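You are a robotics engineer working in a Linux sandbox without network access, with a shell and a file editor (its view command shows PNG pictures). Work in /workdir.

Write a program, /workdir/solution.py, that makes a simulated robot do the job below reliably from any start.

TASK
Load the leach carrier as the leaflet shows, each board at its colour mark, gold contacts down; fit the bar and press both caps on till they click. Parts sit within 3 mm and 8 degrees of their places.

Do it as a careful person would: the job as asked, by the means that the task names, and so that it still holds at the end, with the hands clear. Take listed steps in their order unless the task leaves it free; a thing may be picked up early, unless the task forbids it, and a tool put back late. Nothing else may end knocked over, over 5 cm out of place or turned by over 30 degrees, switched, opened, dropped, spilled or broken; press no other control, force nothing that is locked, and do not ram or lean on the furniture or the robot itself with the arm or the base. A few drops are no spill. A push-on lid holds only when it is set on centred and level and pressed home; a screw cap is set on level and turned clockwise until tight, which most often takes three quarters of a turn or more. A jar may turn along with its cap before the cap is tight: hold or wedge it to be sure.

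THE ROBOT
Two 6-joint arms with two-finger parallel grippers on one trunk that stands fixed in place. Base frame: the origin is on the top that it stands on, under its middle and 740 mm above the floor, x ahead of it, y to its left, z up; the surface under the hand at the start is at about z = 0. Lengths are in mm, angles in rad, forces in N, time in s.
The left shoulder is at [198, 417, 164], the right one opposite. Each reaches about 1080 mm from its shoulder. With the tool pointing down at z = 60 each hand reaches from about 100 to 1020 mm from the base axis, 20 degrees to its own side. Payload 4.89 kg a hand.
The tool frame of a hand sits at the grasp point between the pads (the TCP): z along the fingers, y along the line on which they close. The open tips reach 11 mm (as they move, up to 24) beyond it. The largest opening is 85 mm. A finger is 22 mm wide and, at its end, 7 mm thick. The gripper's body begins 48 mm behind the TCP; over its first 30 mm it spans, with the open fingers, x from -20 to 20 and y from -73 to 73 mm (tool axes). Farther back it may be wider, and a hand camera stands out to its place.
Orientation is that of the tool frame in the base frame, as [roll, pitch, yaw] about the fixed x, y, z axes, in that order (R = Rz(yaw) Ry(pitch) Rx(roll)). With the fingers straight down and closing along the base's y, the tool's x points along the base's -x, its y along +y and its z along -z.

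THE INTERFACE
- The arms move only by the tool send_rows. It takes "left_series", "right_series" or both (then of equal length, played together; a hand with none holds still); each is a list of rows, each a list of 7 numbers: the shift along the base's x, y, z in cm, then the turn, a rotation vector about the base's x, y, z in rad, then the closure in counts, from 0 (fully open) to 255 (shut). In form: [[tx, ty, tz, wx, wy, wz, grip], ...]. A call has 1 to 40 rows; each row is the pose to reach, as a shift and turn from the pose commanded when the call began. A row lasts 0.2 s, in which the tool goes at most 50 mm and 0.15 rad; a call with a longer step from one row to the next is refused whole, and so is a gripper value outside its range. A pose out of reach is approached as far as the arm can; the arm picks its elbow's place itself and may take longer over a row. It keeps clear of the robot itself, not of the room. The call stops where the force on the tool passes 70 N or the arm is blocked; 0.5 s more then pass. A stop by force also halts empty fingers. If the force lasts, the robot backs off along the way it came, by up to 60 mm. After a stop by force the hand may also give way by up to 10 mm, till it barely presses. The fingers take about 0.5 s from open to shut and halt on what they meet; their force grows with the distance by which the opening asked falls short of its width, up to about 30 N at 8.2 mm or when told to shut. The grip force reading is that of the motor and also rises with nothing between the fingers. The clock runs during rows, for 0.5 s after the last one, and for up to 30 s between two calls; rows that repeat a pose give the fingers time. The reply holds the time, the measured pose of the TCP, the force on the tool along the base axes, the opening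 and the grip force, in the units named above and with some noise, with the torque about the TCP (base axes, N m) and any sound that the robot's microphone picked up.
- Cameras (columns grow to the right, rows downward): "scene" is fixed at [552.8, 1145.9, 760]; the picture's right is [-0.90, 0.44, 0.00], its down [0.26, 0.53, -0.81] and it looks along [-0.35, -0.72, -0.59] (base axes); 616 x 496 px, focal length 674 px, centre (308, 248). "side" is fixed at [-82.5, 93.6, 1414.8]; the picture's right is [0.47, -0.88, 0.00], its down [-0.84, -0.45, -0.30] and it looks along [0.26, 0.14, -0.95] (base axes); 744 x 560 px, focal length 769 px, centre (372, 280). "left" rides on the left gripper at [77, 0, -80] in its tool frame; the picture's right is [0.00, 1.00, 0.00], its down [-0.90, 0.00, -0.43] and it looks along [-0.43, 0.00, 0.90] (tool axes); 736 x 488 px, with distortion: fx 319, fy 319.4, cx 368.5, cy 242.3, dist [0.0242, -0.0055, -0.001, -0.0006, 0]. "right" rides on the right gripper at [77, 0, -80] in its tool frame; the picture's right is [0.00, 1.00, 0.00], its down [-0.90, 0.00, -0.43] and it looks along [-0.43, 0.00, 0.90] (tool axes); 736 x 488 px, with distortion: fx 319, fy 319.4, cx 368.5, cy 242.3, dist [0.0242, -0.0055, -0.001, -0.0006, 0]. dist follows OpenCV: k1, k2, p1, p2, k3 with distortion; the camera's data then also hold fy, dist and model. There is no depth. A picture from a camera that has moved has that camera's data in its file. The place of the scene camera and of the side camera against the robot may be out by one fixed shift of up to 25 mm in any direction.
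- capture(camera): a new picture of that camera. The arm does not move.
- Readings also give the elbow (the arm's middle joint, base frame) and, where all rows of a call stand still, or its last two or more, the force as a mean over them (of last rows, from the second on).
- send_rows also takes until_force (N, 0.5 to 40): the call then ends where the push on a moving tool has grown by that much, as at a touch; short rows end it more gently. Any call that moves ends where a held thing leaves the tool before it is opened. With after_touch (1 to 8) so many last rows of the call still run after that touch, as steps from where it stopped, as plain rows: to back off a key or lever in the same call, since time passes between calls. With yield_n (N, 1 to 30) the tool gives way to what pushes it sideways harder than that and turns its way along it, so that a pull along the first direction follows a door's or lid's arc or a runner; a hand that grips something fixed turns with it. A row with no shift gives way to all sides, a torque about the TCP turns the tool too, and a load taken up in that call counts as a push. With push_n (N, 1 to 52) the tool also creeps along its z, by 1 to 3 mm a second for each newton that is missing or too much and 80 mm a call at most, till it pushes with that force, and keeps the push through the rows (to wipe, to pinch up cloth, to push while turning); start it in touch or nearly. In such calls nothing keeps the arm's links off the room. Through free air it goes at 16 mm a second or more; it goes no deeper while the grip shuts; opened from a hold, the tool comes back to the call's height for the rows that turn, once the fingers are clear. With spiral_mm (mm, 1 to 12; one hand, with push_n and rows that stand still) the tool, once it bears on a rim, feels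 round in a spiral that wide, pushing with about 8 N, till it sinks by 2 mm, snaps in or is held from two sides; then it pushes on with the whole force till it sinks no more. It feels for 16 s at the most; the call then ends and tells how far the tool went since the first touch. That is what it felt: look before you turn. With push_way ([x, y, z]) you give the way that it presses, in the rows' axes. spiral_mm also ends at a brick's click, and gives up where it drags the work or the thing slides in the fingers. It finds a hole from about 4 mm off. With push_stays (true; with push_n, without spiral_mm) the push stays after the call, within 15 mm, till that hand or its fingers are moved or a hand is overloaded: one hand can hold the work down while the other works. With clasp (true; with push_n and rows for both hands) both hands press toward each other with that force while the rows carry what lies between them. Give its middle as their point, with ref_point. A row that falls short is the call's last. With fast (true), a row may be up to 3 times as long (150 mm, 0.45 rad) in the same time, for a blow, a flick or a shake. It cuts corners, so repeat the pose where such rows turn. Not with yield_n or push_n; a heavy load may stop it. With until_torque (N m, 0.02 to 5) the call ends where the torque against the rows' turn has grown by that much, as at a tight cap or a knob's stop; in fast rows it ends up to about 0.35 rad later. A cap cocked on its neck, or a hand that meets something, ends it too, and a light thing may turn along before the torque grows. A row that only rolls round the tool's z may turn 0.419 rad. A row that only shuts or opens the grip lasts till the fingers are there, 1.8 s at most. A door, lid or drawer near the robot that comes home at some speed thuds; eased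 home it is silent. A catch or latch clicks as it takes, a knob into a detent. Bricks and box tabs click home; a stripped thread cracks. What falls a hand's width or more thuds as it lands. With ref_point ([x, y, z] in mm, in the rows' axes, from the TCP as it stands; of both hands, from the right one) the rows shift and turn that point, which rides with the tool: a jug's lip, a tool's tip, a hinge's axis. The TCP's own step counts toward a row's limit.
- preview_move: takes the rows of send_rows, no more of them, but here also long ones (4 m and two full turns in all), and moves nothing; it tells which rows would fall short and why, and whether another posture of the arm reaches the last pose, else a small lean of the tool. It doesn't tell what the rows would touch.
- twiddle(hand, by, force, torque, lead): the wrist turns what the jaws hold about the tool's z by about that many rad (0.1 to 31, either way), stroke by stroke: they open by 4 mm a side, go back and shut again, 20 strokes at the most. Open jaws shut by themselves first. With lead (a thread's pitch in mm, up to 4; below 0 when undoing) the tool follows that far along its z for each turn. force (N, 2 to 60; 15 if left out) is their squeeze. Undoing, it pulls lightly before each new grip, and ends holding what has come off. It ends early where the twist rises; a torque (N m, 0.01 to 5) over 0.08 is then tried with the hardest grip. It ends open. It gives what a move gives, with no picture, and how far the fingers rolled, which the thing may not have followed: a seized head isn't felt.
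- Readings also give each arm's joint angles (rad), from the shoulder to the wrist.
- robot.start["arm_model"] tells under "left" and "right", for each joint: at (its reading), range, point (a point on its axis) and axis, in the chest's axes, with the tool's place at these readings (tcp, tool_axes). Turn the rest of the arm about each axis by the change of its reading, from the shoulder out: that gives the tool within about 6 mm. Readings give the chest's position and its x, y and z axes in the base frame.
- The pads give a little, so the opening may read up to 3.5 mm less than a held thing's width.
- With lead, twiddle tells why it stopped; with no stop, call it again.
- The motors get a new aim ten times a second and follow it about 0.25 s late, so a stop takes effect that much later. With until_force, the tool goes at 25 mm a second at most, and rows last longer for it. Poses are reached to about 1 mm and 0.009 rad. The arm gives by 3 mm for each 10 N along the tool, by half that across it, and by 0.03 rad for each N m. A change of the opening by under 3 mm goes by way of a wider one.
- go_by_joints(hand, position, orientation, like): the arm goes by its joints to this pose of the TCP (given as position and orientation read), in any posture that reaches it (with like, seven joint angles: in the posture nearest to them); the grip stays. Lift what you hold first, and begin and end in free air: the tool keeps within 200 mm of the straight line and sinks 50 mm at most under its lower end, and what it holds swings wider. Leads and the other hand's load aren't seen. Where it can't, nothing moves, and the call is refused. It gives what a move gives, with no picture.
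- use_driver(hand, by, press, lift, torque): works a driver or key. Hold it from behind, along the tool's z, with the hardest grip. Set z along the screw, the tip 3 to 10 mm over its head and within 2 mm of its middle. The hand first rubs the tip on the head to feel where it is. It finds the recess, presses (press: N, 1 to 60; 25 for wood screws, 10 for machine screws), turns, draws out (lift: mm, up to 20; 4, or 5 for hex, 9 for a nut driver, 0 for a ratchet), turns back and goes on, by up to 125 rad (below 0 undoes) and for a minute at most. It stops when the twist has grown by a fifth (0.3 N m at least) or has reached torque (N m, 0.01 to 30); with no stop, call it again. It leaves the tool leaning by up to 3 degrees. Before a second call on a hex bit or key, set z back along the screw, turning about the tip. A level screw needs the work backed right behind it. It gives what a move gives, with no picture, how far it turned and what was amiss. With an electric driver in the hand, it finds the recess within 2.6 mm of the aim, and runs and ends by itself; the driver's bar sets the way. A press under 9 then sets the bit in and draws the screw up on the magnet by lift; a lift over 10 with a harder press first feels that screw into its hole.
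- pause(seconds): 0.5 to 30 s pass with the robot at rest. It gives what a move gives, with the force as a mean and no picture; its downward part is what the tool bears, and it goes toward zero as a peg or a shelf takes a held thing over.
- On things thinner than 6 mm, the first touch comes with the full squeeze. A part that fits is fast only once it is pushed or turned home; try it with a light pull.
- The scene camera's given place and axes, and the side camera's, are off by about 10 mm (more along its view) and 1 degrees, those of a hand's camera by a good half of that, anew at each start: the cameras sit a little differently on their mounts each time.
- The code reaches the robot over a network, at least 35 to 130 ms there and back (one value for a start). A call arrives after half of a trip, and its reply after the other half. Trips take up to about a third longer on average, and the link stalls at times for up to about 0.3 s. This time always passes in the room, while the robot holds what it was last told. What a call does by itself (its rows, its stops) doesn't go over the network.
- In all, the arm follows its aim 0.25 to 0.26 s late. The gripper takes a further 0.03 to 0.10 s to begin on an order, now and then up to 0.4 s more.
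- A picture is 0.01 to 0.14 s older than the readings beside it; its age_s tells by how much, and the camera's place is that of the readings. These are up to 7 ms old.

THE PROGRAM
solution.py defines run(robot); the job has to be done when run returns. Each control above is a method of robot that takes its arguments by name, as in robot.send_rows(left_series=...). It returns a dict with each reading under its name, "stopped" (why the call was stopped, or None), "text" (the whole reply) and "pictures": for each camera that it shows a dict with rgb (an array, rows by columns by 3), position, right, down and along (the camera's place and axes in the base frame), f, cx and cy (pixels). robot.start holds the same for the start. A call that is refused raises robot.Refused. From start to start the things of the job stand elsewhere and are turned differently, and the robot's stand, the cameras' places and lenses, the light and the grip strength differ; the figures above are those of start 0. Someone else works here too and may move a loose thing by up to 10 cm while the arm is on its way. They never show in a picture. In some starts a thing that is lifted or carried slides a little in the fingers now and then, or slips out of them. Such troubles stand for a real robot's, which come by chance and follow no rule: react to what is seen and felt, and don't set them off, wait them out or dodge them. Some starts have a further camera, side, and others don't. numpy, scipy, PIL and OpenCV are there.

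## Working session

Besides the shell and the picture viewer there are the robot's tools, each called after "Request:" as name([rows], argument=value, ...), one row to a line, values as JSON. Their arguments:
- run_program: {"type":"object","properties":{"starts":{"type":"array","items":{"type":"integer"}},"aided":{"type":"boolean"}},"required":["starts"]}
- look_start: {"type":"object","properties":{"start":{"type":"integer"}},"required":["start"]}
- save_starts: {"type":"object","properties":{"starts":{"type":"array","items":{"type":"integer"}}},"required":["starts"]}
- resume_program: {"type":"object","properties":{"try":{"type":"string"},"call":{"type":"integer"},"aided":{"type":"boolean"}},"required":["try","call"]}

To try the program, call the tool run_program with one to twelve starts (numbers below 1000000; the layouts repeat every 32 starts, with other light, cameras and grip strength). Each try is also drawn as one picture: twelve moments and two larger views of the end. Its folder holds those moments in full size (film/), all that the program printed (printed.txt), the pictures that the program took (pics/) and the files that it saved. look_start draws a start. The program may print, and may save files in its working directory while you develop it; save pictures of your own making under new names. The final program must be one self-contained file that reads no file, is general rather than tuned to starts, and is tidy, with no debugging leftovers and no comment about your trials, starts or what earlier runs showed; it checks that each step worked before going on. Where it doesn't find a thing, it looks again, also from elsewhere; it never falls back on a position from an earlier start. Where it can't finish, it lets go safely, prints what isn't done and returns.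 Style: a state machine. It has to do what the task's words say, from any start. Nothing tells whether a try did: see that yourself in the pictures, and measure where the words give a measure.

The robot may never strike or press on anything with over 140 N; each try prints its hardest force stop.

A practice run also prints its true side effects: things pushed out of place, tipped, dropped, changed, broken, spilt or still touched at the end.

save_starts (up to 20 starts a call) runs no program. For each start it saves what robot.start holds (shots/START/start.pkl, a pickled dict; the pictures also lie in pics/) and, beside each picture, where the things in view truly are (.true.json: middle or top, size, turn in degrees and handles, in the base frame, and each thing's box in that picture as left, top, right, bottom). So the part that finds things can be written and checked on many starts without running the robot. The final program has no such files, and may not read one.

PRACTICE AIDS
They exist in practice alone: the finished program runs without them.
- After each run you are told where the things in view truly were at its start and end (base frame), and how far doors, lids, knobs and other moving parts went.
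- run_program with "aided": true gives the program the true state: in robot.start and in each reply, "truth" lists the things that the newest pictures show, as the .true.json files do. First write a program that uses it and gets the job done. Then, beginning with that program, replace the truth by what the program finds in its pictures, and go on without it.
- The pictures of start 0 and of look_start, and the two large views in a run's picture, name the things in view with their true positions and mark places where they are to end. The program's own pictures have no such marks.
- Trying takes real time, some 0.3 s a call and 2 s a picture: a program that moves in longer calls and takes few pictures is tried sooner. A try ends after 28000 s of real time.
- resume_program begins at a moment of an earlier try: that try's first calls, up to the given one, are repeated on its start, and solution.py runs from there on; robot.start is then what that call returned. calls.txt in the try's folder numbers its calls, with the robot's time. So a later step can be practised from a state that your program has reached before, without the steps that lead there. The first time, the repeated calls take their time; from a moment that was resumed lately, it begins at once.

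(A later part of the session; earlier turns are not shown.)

```bash
cd /workdir && cat src/p5_job.py
```

```text
# ---------------------------------------------------------------------------------------------
# Choosing a grasp

GRIP_DEPTH = 16.0
PICK_GAP = 6.5
RELEASE_GAP = 5.7
HOVER = 60.0
BAR_GRASP = tool_pose(0.0, 0.0, HANDLE_TOP - 18.0 + tip_reach(HANDLE_WIDTH))
GRIPPER_OUTLINE = np.r_[lattice([-12, 0, 12], [-45, -35, -25, 25, 35, 45], [0]), lattice([60, 80, 100], [-25, 0, 25], [0])]


@dataclass
class Transfer:
    """One board's way from a berth to another. grasp is the tool's pose in the board's frame."""
    hand: Hand
    source: Berth
    target: Berth
    grasp: np.ndarray
    held: np.ndarray = None
    height: float = 0.0


def board_grasps(length):
    """Tool poses in a board's frame, each with a cost."""
    offsets = (0.0, 15.0) if length < 100 else (0.0, 30.0, 48.0, -12.0)
    for yaw, offset, tilt in itertools.product((0.0, np.pi), offsets, (0.0, 0.2, -0.2, 0.35, -0.35)):
        tips = pose(yaw=yaw) @ tool_pose(-offset, 0.0, -GRIP_DEPTH, 0.0, tilt)
        yield abs(offset) / 50 + 6 * abs(tilt), tips @ pose(z=-tip_reach(0.0))


def cap_grasps(foot, yaw=0.0):
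    """Tool poses that hold an upright cap with its foot at this point."""
    return [tool_pose(*foot + (0, 0, 3.0 + tip_reach(2 * CAP_RADIUS)), yaw + k * np.pi / 6) for k in range(12)]


def clears_posts(tool, tray):
    fingers = apply(inverse(tray.frame) @ tool, [(0, 0, 10), (0, 0, -10)])
    return not tray.is_carrier or np.all((np.abs(fingers[:, 0]) < 90) | (np.abs(fingers[:, 1]) > 27))


def rank_transfers(hand, sources, targets):
    """The hand's ways to bring one of these boards to one of these berths, the easiest first."""
    ranked = []
    for cost, grasp in board_grasps(sources[0].length):
        strains = {berth: hand.strain(berth.frame @ grasp) + leaflet_overlap(berth.frame @ grasp) / 3
                   for berth in sources + targets if clears_posts(berth.frame @ grasp, berth.tray)}
        for source, target in itertools.product(sources, targets):
            if target in strains and max(strains[source], strains[target]) < TOO_STRAINED:
                ranked.append((cost + strains[source] + strains[target], Transfer(hand, source, target, grasp)))
    return sorted(ranked, key=lambda entry: entry[0])


# ---------------------------------------------------------------------------------------------
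# The state machine

class State(Enum):
    SURVEY = auto()
    CALIBRATE = auto()
    READ_RACKS = auto()
    CHOOSE_BOARD = auto()
    PICK_BOARD = auto()
    INSERT_BOARD = auto()
    CHECK_BOARD = auto()
    RESEAT_BOARD = auto()
    PICK_BAR = auto()
    FIT_BAR = auto()
    PICK_CAP = auto()
    FIT_CAP = auto()
    PRESS_CAP = auto()
    WITHDRAW = auto()
    END = auto()


class Job:
    def __init__(self, robot):
        self.hands = [Hand(robot, "left"), Hand(robot, "right")]
        self.hand = self.hands[0]
        self.carrier = new_carrier(np.eye(4))
        self.racks = []
        self.transfer = None
        self.grasp = None
        self.bare_posts = [-POST_X, POST_X]
        self.post = None

    # Looking about

    def use(self, hand):
        """Puts this hand to work and the other out of its way."""
        for other in self.hands:
            if other is not hand and not other.parked:
                other.travel(PARK[other.name])
        self.hand = hand

    def views(self, poses, hands=None, most=4):
        """Pictures from the easiest of these tool poses, by the hand at work first."""
        for hand in hands or sorted(self.hands, key=lambda h: h is not self.hand):
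            costs = [hand.strain(tool) + leaflet_overlap(tool) / 3 + 0.15 * k for k, tool in enumerate(poses)]
            for k in np.argsort(costs)[:most]:
                if costs[k] < TOO_STRAINED:
                    self.use(hand)
                    if hand.try_travel(poses[k]):
                        hand.set_gap(FULL_GAP) if hand.grip and not hand.holding else None
                        yield hand.look()

    def overviews(self):
        """Pictures of the whole bench, each from another place."""
        left = self.hands[0]
        yield from self.views([PARK["left"]], [left])
        for spot, yaw in (((330, 300, 0), -1.0), ((330, -60, 0), 0.8), ((300, 120, 0), 0.0)):
            yield from itertools.islice(self.views([viewpoint(spot, yaw + turn, 520, 0.2) for turn in (0, 0.5, -0.5)]), 1)

    def views_over(self, point, height, yaw=0.0):
        """Pictures from straight above a point, facing along yaw or against it if that is easy."""
        turns = np.radians([0, 180, 25, -25, 155, -155, 55, -55, 125, -125, 90, -90])
        return self.views([viewpoint(point, yaw + turn, height, 0.1) for turn in turns], most=3)

    def relocate(self, tray):
        """Finds a tray again that is not where it was."""
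        for view in self.views_over(tray.centre, 290 if tray.is_carrier else 230, heading(tray.frame) + np.pi / 2):
            if tray.is_carrier:
                rough = spot_carrier(view, tray, tray.centre, 120)
                frame = None if rough is None else fit_carrier(view, tray, rough, 8.0)
            else:
                frame = spot_boards(view, tray, tray.centre, 120)
            if frame is not None:
                tray.frame = frame
                return
        raise Trouble("a tray is lost from sight")

    # The states

    def survey(self):
        for view in self.overviews():
            frame = spot_carrier(view, self.carrier, BENCH_MIDDLE, 230)
            if frame is not None:
                self.carrier.frame = frame
                return State.CALIBRATE
        raise Trouble("the carrier is nowhere to be seen")

    def calibrate(self):
        carrier, evidence = self.carrier, 0.0
        for hand in sorted(self.hands, key=lambda h: h is not self.hand):
            views = []
            for quarter, (aside, height, lean) in enumerate(2 * [(100, 300, 0.15), (0, 175, 0.6)]):
                yaw = heading(carrier.frame) + quarter * np.pi / 2
                poses = [viewpoint(apply(carrier.frame @ pose(yaw=quarter * np.pi / 2), (0, share * aside, TRAY_TOP)),
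                                   yaw + turn, height + more, lean + leaning)
                         for share in (1, 0)
                         for more, leaning in ((0, 0), (20, 0.25), (50, -0.3)) for turn in (0, 0.3, -0.3)]
                views += itertools.islice(self.views(poses, [hand]), 1)
            result = calibrate(views, carrier)
            if result is None:
                raise Trouble(f"the {hand.name} camera could not be calibrated")
            hand.mount, carrier.frame = result
            hand.gains = white_balance(views, carrier)
            evidence += sum(mark_evidence(view, carrier) for view in views)
            trace_log("marks", evidence)  #DBG
        if abs(evidence) < 0.5:
            raise Trouble("the carrier's colour marks cannot be read")
        if evidence < 0:
            carrier.frame = carrier.frame @ HALF_TURN
        return State.READ_RACKS

    def read_racks(self):
        for overview in self.overviews():
            for middle in spot_racks(overview, self.carrier):
                if not any(rack.covers(middle, 20.0) for rack in self.racks):
                    self.add_rack(middle)
            if all(len(self.boards(colour)) >= len(self.gaps(colour)) for colour in LOADING_ORDER):
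                return State.CHOOSE_BOARD
        raise Trouble("not all boards were found")

    def add_rack(self, middle):
        rack = next(filter(None, (identify_rack(view, middle) for view in self.views_over(middle, 190))), None)
        if rack is None:
            return
        poses = [viewpoint(rack.centre + (0, 0, BOARD_TOP), heading(rack.frame) + turn, 200, lean)
                 for lean in (0.55, 0.7) for turn in (0, np.pi, 0.4, -0.4, np.pi + 0.4, np.pi - 0.4)]
        for view in self.views(poses):
            berths = read_rack(view, rack)
            if berths:
                rack.berths = berths
                trace_log("RACK", np.round(rack.centre, 1), round(np.degrees(heading(rack.frame)), 1), [(b.colour[0], b.chips, b.filled) for b in rack.berths])  #DBG
                self.racks.append(rack)
                return

    def boards(self, colour):
        return [berth for rack in self.racks for berth in rack.berths if berth.filled and berth.colour == colour]

    def gaps(self, colour):
        return [berth for berth in self.carrier.berths if not berth.filled and berth.colour == colour]

    def plan(self, sources, targets):
        """The easiest transfer that a hand can really make, or None."""
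        rankings = [rank_transfers(hand, sources, targets) for hand in self.hands]
        rankings = sorted(filter(None, rankings), key=lambda r: r[0][0] + 1.5 * (r[0][1].hand is not self.hand))
        for ranking in rankings:
            self.use(ranking[0][1].hand)
            verdicts = {}
            for cost, transfer in ranking:
                for berth in (transfer.source, transfer.target):
                    key = berth, transfer.grasp.tobytes()
                    if key not in verdicts and len(verdicts) < 30:
                        verdicts[key] = bool(self.hand.route(raised(berth.frame @ transfer.grasp, -2.0)))
                    if not verdicts.get(key):
                        break
                else:
                    trace_log("PLAN", transfer.hand.name, transfer.source.colour, np.round(transfer.source.frame[:2, 3]), "->", transfer.target.x, transfer.target.y, "cost", round(cost, 1), "grasp", np.round(transfer.grasp[:3, 3]), np.round(transfer.grasp[0, 2], 2))  #DBG
                    return transfer
        return None

    def choose_board(self):
        colour = next((colour for colour in LOADING_ORDER if self.gaps(colour)), None)
        if colour is None:
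            return State.PICK_BAR
        # The board that is farthest from the right arm has the fewest berths to choose from.
        source = max(self.boards(colour), key=lambda b: distance(b.frame[:3, 3], ARM_BASE["right"]))
        self.transfer = self.plan([source], self.gaps(colour))
        if self.transfer is None:
            raise Trouble(f"no hand can bring a {colour} board to the carrier")
        return State.PICK_BOARD

    def pick_board(self):
        hand, source, grasp = self.hand, self.transfer.source, self.transfer.grasp
        hand.travel(raised(source.frame @ grasp, HOVER))
        hand.set_gap(PICK_GAP)
        view = hand.look()
        board = standing_board(view, source)
        if board is None or not rack_matches(view, source.tray):
            self.relocate(source.tray)
            return State.CHOOSE_BOARD
        hand.settle(raised(board @ grasp, GRIP_DEPTH + 5), FINGERTIPS, (1.5, 0.7, 2.0))
        if hand.feel_down((board @ grasp)[2, 3], 6.0) or not hand.grasp(0.8, 4.5):
            raise Trouble("the fingers missed a board")
        source.filled = False
        along, _, height = apply(inverse(hand.tool @ inverse(grasp)), board[:3, 3])
        self.transfer.held = inverse(grasp) @ pose(along, 0.0, height)
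        hand.rise()
        return State.INSERT_BOARD

    def sight_carrier(self, view):
        """Brings the carrier's frame up to date, and tells whether this view was enough for that."""
        frame = fit_carrier(view, self.carrier, self.carrier.frame)
        if frame is None:
            self.relocate(self.carrier)
        else:
            self.carrier.frame = frame
        return frame is not None

    def backdrops(self):
        """Tool poses from which the held board's end stands out against a plain strip of the carrier."""
        carrier, target, held = self.carrier, self.transfer.target, self.transfer.held
        taken = [berth.x for berth in carrier.berths if berth.filled]
        strips = [*(carrier.slot_xs[1:] - CARRIER_PITCH / 2), -120.0, 120.0]
        for x in sorted(strips, key=lambda x: abs(x - target.x) + 300 * any(abs(x - t) < 15 for t in taken)):
            board = shifted(target.frame, (x - target.x) * carrier.frame[:3, 0] + (0, 0, HOVER))
            eye = apply(inverse(board), self.hand.camera_at(board @ inverse(held)).eye)
            yield board @ pose(y=0.4 * eye[1]) @ inverse(held)

    def insert_board(self):
        hand, transfer = self.hand, self.transfer
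        target, shift = transfer.target, None
        for tool in itertools.islice((tool for tool in self.backdrops() if hand.try_travel(tool)), 3):
            view = hand.look()
            if not self.sight_carrier(view):
                return State.INSERT_BOARD
            shift = held_board_shift(view, view.tool @ transfer.held, target.length)
            trace_log("end shift", shift)  #DBG
            if shift is not None:
                break
        if shift is None:
            raise Trouble("the board in the fingers cannot be made out")
        transfer.held = transfer.held @ pose(shift)
        seat = target.frame @ inverse(transfer.held)
        bottom = apply(transfer.held, (0, 0, -BOARD_HEIGHT))
        entry = (TRAY_TOP + 1.5 if target.colour == "yellow" else STOP_TOP + 2.0) - SLOT_FLOOR
        hand.move(raised(seat, HOVER))
        if not hand.feel_down(seat[2, 3] + 14.0, 3.0, 4.0):
            hand.settle(raised(seat, entry), bottom, (0.3, 0.9, 0.9))
        hand.set_gap(RELEASE_GAP)
        target.filled = True
        return State.CHECK_BOARD

    def board_height(self, along):
        """How far the board's top edge stands above its seat, felt that far along from the grasp."""
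        hand, transfer = self.hand, self.transfer
        inward = -np.sign(transfer.target.x or 1.0) * self.carrier.frame[:3, 0]
        tool = shifted(transfer.target.frame @ pose(along) @ transfer.grasp, 3.0 * inward)
        touching = raised(tool, BOARD_TOP - lowest_tip(tool))
        hand.move(raised(hand.tool, max(0.0, BOARD_TOP + 13 - lowest_tip(hand.tool))), raised(touching, 13.0))
        hand.set_gap(0.0) if hand.grip < 255 else None
        if not hand.feel_down(touching[2, 3] - 4.0, 3.0, 1.5):
            raise Trouble("a board is not in its slot")
        trace_log("HEIGHT", along, round(lowest_tip(hand.tool) - BOARD_TOP, 2))  #DBG
        return lowest_tip(hand.tool) - BOARD_TOP

    def check_board(self):
        self.transfer.height = self.board_height(0.0)
        if self.transfer.height > 0.9:
            return State.RESEAT_BOARD
        self.hand.rise()
        return State.CHOOSE_BOARD

    def reseat_board(self):
        """Draws a board that rests on a stop toward its lower end."""
        hand, target, grasp = self.hand, self.transfer.target, self.transfer.grasp
        along = -np.sign(grasp[0, 3] or 1.0) * min(30.0, 0.3 * target.length)
        slope = (self.board_height(along) - self.transfer.height) / along
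        tool = raised(target.frame @ grasp, self.transfer.height + GRIP_DEPTH - 10.0)
        hand.move(raised(hand.tool, 10.0), raised(tool, 22.0))
        hand.set_gap(PICK_GAP)
        if hand.feel_down(tool[2, 3], 5.0) or not hand.grasp(0.8, 4.5):
            raise Trouble("a board that is not seated could not be gripped")
        hand.feel(-np.sign(slope) * 8.0 * target.frame[:3, 0] + (0, 0, 0.5), 2.5, 1.0)
        hand.set_gap(RELEASE_GAP)
        return State.CHECK_BOARD

    def easiest(self, hand, tools, cost=lambda tool: 0.0):
        """The easiest of these tool poses that the hand can reach, or None."""
        self.use(hand)
        tools = sorted((t for t in tools if hand.strain(t) < TOO_STRAINED), key=lambda t: hand.strain(t) + cost(t))
        return next((tool for tool in tools[:6] if hand.route(tool)), None)

    def bar_seats(self):
        return [self.carrier.frame @ pose(z=POST_SHOULDER, yaw=yaw) @ BAR_GRASP for yaw in (0.0, np.pi)]

    def pick_bar(self):
        trays = [self.carrier, *self.racks]
        bar = next((f for f in (spot_bar(view, trays) for view in self.overviews()) if f is not None), None)
        if bar is None:
            raise Trouble("the bar is nowhere to be seen")
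        for hand in reversed(self.hands):
            tool = self.easiest(hand, [bar @ BAR_GRASP, bar @ HALF_TURN @ BAR_GRASP])
            if tool is not None and self.easiest(hand, self.bar_seats()) is not None:
                break
        else:
            raise Trouble("no hand can bring the bar to the carrier")
        bar = tool @ inverse(BAR_GRASP)
        hand.travel(bar @ pose(-40.0, 0.0, 70.0) @ BAR_GRASP)
        hand.set_gap(FULL_GAP)
        bar = fit_bar(hand.look(), bar)
        if bar is None:
            raise Trouble("the bar is not where it was")
        hand.set_gap(28.0)
        hand.settle(raised(bar @ BAR_GRASP, 24.0), FINGERTIPS, (0.6, 1.0, 2.0))
        if hand.feel_down((bar @ BAR_GRASP)[2, 3], 6.0) or not hand.grasp(HANDLE_WIDTH - 4, HANDLE_WIDTH + 2):
            raise Trouble("the fingers missed the bar")
        along, _, height = apply(inverse(hand.tool @ inverse(BAR_GRASP)), bar[:3, 3])
        self.held = inverse(BAR_GRASP) @ pose(along, 0.0, height)
        hand.rise(SAFE_HEIGHT + 20)
        return State.FIT_BAR

    def fit_bar(self):
        hand = self.hand
        bar = self.easiest(hand, self.bar_seats()) @ inverse(BAR_GRASP)
        hand.travel(raised(bar @ inverse(self.held), 55.0))
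        if not self.sight_carrier(hand.look()):
            return State.FIT_BAR
        seat = turned_like(self.carrier.frame @ pose(z=POST_SHOULDER), bar) @ inverse(self.held)
        if not hand.feel_down(seat[2, 3] + 28.0, 4.0, 4.0):
            hand.settle(raised(seat, 22.0), self.held[:3, 3], (0.4, 0.4, 1.5))
            hand.feel_down(seat[2, 3] - 2.0, 5.0, 1.5)
        trace_log("BAR", np.round(apply(inverse(seat @ self.held) @ hand.tool, self.held[:3, 3]), 2))  #DBG
        hand.set_gap(28.0)
        self.carrier.bar_fitted = True
        hand.rise(SAFE_HEIGHT + 20)
        return State.PICK_CAP

    def cap_seats(self, post):
        foot = apply(self.carrier.frame, (post, 0.0, POST_SHOULDER + BAR_THICKNESS))
        return cap_grasps(foot, heading(self.carrier.frame))

    def pick_cap(self):
        if not self.bare_posts:
            return State.WITHDRAW
        for view in self.overviews():
            places = spot_caps(view, [self.carrier, *self.racks])[:len(self.bare_posts)]
            if places:
                break
        else:
            raise Trouble("no cap is to be seen")
        top = TopView(view, 0.0, CAP_AREA, 3.0)
        crowded = top.valid & ~top.bareness()
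        place = max(places, key=lambda p: distance(p, ARM_BASE["right"]))
        crowded &= ~top.near(place, 20)
        cost = lambda tool: 20 * top.pick(crowded, apply(tool, GRIPPER_OUTLINE)).mean() + leaflet_overlap(tool) / 20
        for hand, post in itertools.product(reversed(self.hands), self.bare_posts):
            tool = self.easiest(hand, cap_grasps(place), cost) if min(map(hand.strain, cap_grasps(place))) < 3 else None
            if tool is not None and self.easiest(hand, self.cap_seats(post)) is not None:
                break
        else:
            raise Trouble("no hand can bring a cap to the carrier")
        self.post = post
        hand.travel(raised(tool, 70.0))
        hand.set_gap(60.0)
        exact = fit_cap(hand.look(), place)
        if exact is None:
            raise Trouble("a cap is not where it was")
        tool = shifted(tool, exact - place)
        hand.set_gap(34.0)
        hand.settle(raised(tool, 18.0), FINGERTIPS, (0.6, 1.0, 2.0))
        if hand.feel_down(tool[2, 3], 6.0) or not hand.grasp(2 * CAP_RADIUS - 4, 2 * CAP_RADIUS + 2):
            raise Trouble("the fingers missed a cap")
        self.held = pose(*apply(inverse(hand.tool), exact) * (1, 0, 1))
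        hand.rise(SAFE_HEIGHT + 20)
        return State.FIT_CAP

    def fit_cap(self):
        hand, foot = self.hand, self.held[:3, 3]
        tool = self.easiest(hand, self.cap_seats(self.post))
        hand.travel(raised(tool, 50.0))
        if not self.sight_carrier(hand.look()):
            return State.FIT_CAP
        seat = shifted(tool, apply(self.carrier.frame, (self.post, 0.0, POST_SHOULDER + BAR_THICKNESS)) - apply(tool, foot))
        if not hand.feel_down(seat[2, 3] + 20.0, 4.0, 4.0):
            hand.settle(raised(seat, 14.0), foot, (0.4, 0.4, 1.5))
            for force in (4.0, 10.0, 10.0, 10.0):
                hand.feel_down(seat[2, 3] - 6.0, force, 1.0)
                trace_log("CAP", np.round(apply(hand.tool, foot) - apply(seat, foot), 2), hand.heard_click)  #DBG
                if hand.heard_click:
                    break
        hand.set_gap(34.0)
        hand.rise(SAFE_HEIGHT + 20)
        hand.look()  #DBG
        self.bare_posts.remove(self.post)
        return State.PICK_CAP

    def withdraw(self):
        self.hand.travel(PARK[self.hand.name])
        return State.END


def run(robot):
    job, state = Job(robot), State.SURVEY
    while state is not State.END:
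        checkpoint(job, state)  #DBG
        state = getattr(job, state.name.lower())()
```

```bash
cd /workdir && cat build.py dev_tail.py e3.py e5.py off.py show.py summ.py
```

```text
import glob,sys,re
s=''.join(open(f).read() for f in sorted(glob.glob('/workdir/src/p*.py')))
if 'final' in sys.argv:
    s=''.join(l for l in s.splitlines(True) if not l.rstrip().endswith('#DBG'))
    assert 'trace_log' not in s and 'checkpoint' not in s
else:
    s+=open('/workdir/dev_tail.py').read()
    for a in sys.argv[1:]: s+='\n'+open(a).read()
compile(s,'solution.py','exec')
open('/workdir/solution.py','w').write(s); print(len(s.splitlines()),'lines')


# ---- dev only ----
import time as _time, pickle as _pickle, traceback as _tb, sys as _sys
np.set_printoptions(precision=3, suppress=True, linewidth=200, legacy='1.25')
_log = open('log.txt', 'w')
_D = dict(clock=0.0, truth={}, n=0, meta=[], t0=_time.time())
def trace_log(*a): print('%7.1f' % _D['clock'], *a, file=_log, flush=True)
class _Proxy:
    def __init__(s, r):
        s._r = r; s.start = r.start; s.Refused = r.Refused
    def __getattr__(s, name):
        f = getattr(s._r, name)
        def call(**kw):
            _D['n'] += 1
            if _D['n'] > _D.get('cap', 1000): raise SystemError('call cap')
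            try: r = f(**kw)
            except s.Refused as e:
                trace_log('#%d' % _D['n'], name, 'REFUSED', str(e)[:200]); raise
            _D['clock'] = r.get('clock', _D['clock'])
            if name == 'capture':
                pic = r['pictures'][kw['camera']]
                fr = _sys._getframe(1); names = []; hand = fr.f_locals.get('self')
                while fr and len(names) < 4: names.append(fr.f_code.co_name); fr = fr.f_back
                k = len(_D['meta'])
                _D['meta'].append(dict(k=k, call=_D['n'], by=names, hand=kw['camera'], gap=getattr(hand, 'gap', 85), mount=getattr(hand, 'mount', None), gains=getattr(hand, 'gains', 1.0), truth=r.get('truth'), pic={a: b for a, b in pic.items() if a != 'rgb'}))
                _pickle.dump(_D['meta'], open('meta.pkl', 'wb'))
                _D['truth'] = r.get('truth')
                trace_log('#%d' % _D['n'], 'PIC', k, kw['camera'], names[1:3])
            elif name == 'preview_move':
                if 'fall short' in r['text']: trace_log('#%d' % _D['n'], 'preview', r['text'][:170])
            else:
                h = 'left' if 'left_series' in kw else 'right'
                extra = [l for l in r['text'].split('\n') if not l.startswith(('left', 'right', 'chest', 'clock', 'stopped in'))]
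                trace_log('#%d' % _D['n'], ' mv', h[0], len(kw.get(h + '_series', [])), r[h + '_position'], 'F', r[h + '_force'], r[h + '_ft_torque'], 'gap', r[h + '_finger_gap'], {k: v for k, v in kw.items() if 'series' not in k} or '', (r['stopped'] or '')[:110], extra or '')
                hd = _sys._getframe(1).f_locals.get('self')
                if r.get('truth') and getattr(hd, 'holding', False):
                    ro, pi_, ya = r[h + '_orientation']; T = inverse(pose(*r[h + '_position'], ya, pi_, ro))
                    q = min(r['truth'], key=lambda q: np.linalg.norm(apply(T, q['centre']) * (0.3, 2, 1) - (0, 0, 25)))
                    trace_log('INHAND', q['name'][:5], apply(T, q['centre']).round().astype(int), q['tilt'], 'z', q['foot_top_z'][0])
            return r
        return call
def _mk(name): return globals()[name].__new__(globals()[name])
class _P(_pickle.Pickler):
    def persistent_id(s, o):
        if isinstance(o, _Proxy): return ('robot',)
        if isinstance(o, type) and globals().get(o.__name__) is o and o.__module__ == __name__: return ('cls', o.__name__)
        if isinstance(o, State): return ('state', o.name)
        if isinstance(o, dict) and 'rgb' in o: return ('pic',)
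        return None
class _U(_pickle.Unpickler):
    def persistent_load(s, k):
        return {'robot': lambda: _D['robot'], 'cls': lambda: globals()[k[1]], 'state': lambda: State[k[1]], 'pic': lambda: None}[k[0]]()
def checkpoint(job, state):
    trace_log('==', state.name, 'after call', _D['n'])
    _D.setdefault('ck', {})
    import io
    f = io.BytesIO(); _P(f).dump((job, state)); _D['ck'][_D['n']] = f.getvalue()
    _pickle.dump(_D['ck'], open('ck.pkl', 'wb'))
def restore(robot, path, call):
    import io
    _D['robot'] = robot; _D['n'] = call
    job, state = _U(io.BytesIO(_pickle.load(open(path, 'rb'))[call])).load()
    for h in job.hands:
        h.lens = dict(f=319.0, fy=319.4, cx=368.5, cy=242.3, dist=[0.0242, -0.0055, -0.001, -0.0006, 0], rgb=np.zeros((488, 736, 3)))
        h._note(robot.start)
    return job, state
_run = run
def run(robot):
    try: _run(_Proxy(robot))
    except Exception:
        print(_tb.format_exc()[-900:]); trace_log(_tb.format_exc())
    print('calls', _D['n'], 'pics', len(_D['meta']), 'real %.0f' % (_time.time() - _D['t0']))
def _run(robot):
    job, state = Job(robot), State.SURVEY; n=0
    while state is not State.END:
        checkpoint(job, state)
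        try: state = getattr(job, state.name.lower())()
        except Trouble as e:
            trace_log('TROUBLE', state.name, repr(e), job.hand.tool[:3,3].round()); n+=1
            if n>6 or state in (State.SURVEY,State.CALIBRATE,State.READ_RACKS): raise
            job.hand.set_gap(max(job.hand.gap,8)); job.hand.rise(160); job.hand.set_gap(85); job.hand.look()
            trace_log('TROUBLE truth',[(q['name'][:5],q['centre'],q['yaw'],q['tilt']) for q in _D['truth'] or [] if q['tilt'] or q['centre'][2] not in (23,24,29)])
            if 'BOARD' in state.name: job.transfer.source.filled=False; job.transfer.target.filled=True; state=State.CHOOSE_BOARD
            elif 'BAR' in state.name: state=State.PICK_BAR
            else: state=State.PICK_CAP
def tr(name=None):
    for q in _D['truth'] or []:
        if (q['tilt']>7 or q['centre'][2] not in (23,24,29) or name==q['name'][:len(name or '')]): trace_log('   T',q['name'][:6],q['centre'],q['yaw'],q['tilt'],q['foot_top_z'])
def _run(robot):
    job, state = Job(robot), State.SURVEY
    while state is not State.CHOOSE_BOARD:
        checkpoint(job, state); state = getattr(job, state.name.lower())()
    checkpoint(job, state)
    rng=np.random.default_rng(int(abs(job.carrier.centre[0])*100))
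    jobs=[]
    for rack in job.racks:
        k=rng.integers(2)
        for x in (rack.slot_xs[k],rack.slot_xs[k+3]):
            jobs.append((rng.choice([b for b in rack.berths if b.x==x]),None))
    rest=[b for r in job.racks for b in r.berths if b not in [j[0] for j in jobs]]
    rng.shuffle(rest)
    jobs+= [(rest[0],'bench'),(rest[1],'carrier')]
    globals()['rack_matches']=lambda v,r:True
    for b,where in jobs:
        try:
            job.transfer=job.plan([b],[t for t in job.carrier.berths if t.colour==b.colour])
            if job.pick_board() is not State.INSERT_BOARD: continue
            h=job.hand
            T=h.tool@pose(0,rng.uniform(-4,4),0,0,0,rng.uniform(-.1,.1))
            if where=='bench': T=tool_pose(*(job.carrier.centre[:2]+(130,0)),115,rng.uniform(-1,1))
            if where=='carrier': T=tool_pose(*(job.carrier.centre[:2]),115,rng.uniform(-1,1))
            h.move(T); h.set_gap(12)
        except Trouble as e: trace_log('TROUBLE',e); h=job.hand; h.rise(150); continue
        p=h.tool[:3,3]*(1,1,0); y=heading(h.tool)
        for lean,turn in ((0.05,0),(0.45,0.9),(0.45,-0.9)):
            next(job.views([viewpoint(p,y+turn+d,215,lean) for d in (0,np.pi,.3,-.3)]),None)
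        trace_log('DROPPED',b.colour,where,b.frame[:2,3].round()); tr()
import glob,pickle,json,time,sys,os,re
from PIL import Image
def trace_log(*a): print('   ',*a)
for f in sorted(glob.glob('/workdir/src/p*.py')): exec(compile(open(f).read(),f,'exec'))
from vw import grid,crop
np.set_printoptions(precision=3,suppress=True,linewidth=170,legacy='1.25')
def rundir(run):
    run=str(run).split(":"); return glob.glob(f"/workdir/runs/{int(run[0]):03d}_start{run[1] if len(run)>1 else chr(42)}")[0]
def load(run):
    d=rundir(run); M=pickle.load(open(d+'/meta.pkl','rb'))
    fs=[f for f in sorted(glob.glob(d+'/pics/*.png'),key=lambda f:int(os.path.basename(f).split('_')[0])) if not os.path.basename(f).startswith('000')]
    for m,f in zip(M,fs): m['file']=f
    return M
def view_of(m,mount='own'):
    p=dict(m['pic']); p['rgb']=np.array(Image.open(m['file']).convert('RGB'))
    return View(p,m['gap'],m['mount'] if isinstance(mount,str) else mount,m.get('gains',1.0))
import io
class _U(pickle.Unpickler):
    def persistent_load(s,k): return {'robot':lambda:None,'cls':lambda:globals()[k[1]],'state':lambda:State[k[1]] if k[1] in State.__members__ else None,'pic':lambda:None}[k[0]]()
def job_at(run,call=None):
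    ck=pickle.load(open(rundir(run)+'/ck.pkl','rb')); k=max(c for c in ck if call is None or c<=call)
    return _U(io.BytesIO(ck[k])).load()[0]
exec(open('off.py').read())
M=load(sys.argv[1]); ks=[int(a) for a in sys.argv[2].split(',')]; sc=float(sys.argv[3]) if len(sys.argv)>3 else .55
ims=[cv2.putText(cv2.resize(cv2.imread(M[k]['file']),None,fx=sc,fy=sc,interpolation=cv2.INTER_AREA),str(k),(5,20),0,.7,(0,255,0),2) for k in ks]
cv2.imwrite('v/a.png',grid(ims,min(len(ks),int(1300/736/sc) or 1)))
import pickle,glob,sys,numpy as np
exec(open('off.py').read())
for r in sys.argv[1:]:
    d=rundir(r); M=load(r); print('==',d)
    log=open(d+'/log.txt').read().splitlines(); last={}
    for l in log:
        w=l.split()
        if len(w)>2 and w[2]=='PIC':
            m=M[int(w[3])]
            for q in m['truth'] or []:
                if 'carrier' in q['name'] or 'bar' in q['name']:
                    c=np.array(q['centre'])
                    if q['name'] in last and np.abs(c-last[q['name']]).max()>2: print('\n  MOVED',m['k'],q['name'],last[q['name']],q['centre'],q['yaw'])
                    last[q['name']]=c
            if m['by'][1]=='insert_board' and m['truth']:
                v=view_of(m)
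                for q in m['truth']:
                    if q['centre'][2]>55: print('held',m['k'],apply(inverse(v.tool),q['centre']).round(),'t',q['tilt'],end=' ')
        elif len(w)>1 and w[1]=='PLAN': print('\n',w[0],w[2][0],w[3],l[l.index('->'):l.index('cost')],end='')
        elif len(w)>1 and w[1]=='end': print('sh',w[3][:5],end=' ')
        elif len(w)>1 and w[1]=='settled': st=l[l.index('settled')+8:l.index(']')+1].replace('  ',' ')
        elif len(w)>1 and w[1]=='HEIGHT': print(st,'H',w[3],end=' '); st=''
        elif 'TROUBLE' in l or 'Error' in l: print('\n  !!',l[:300])
        elif len(w)>1 and w[1] in ('BAR','CAP','bar','cap'): print('\n',l[:120],end='')
    print()
```

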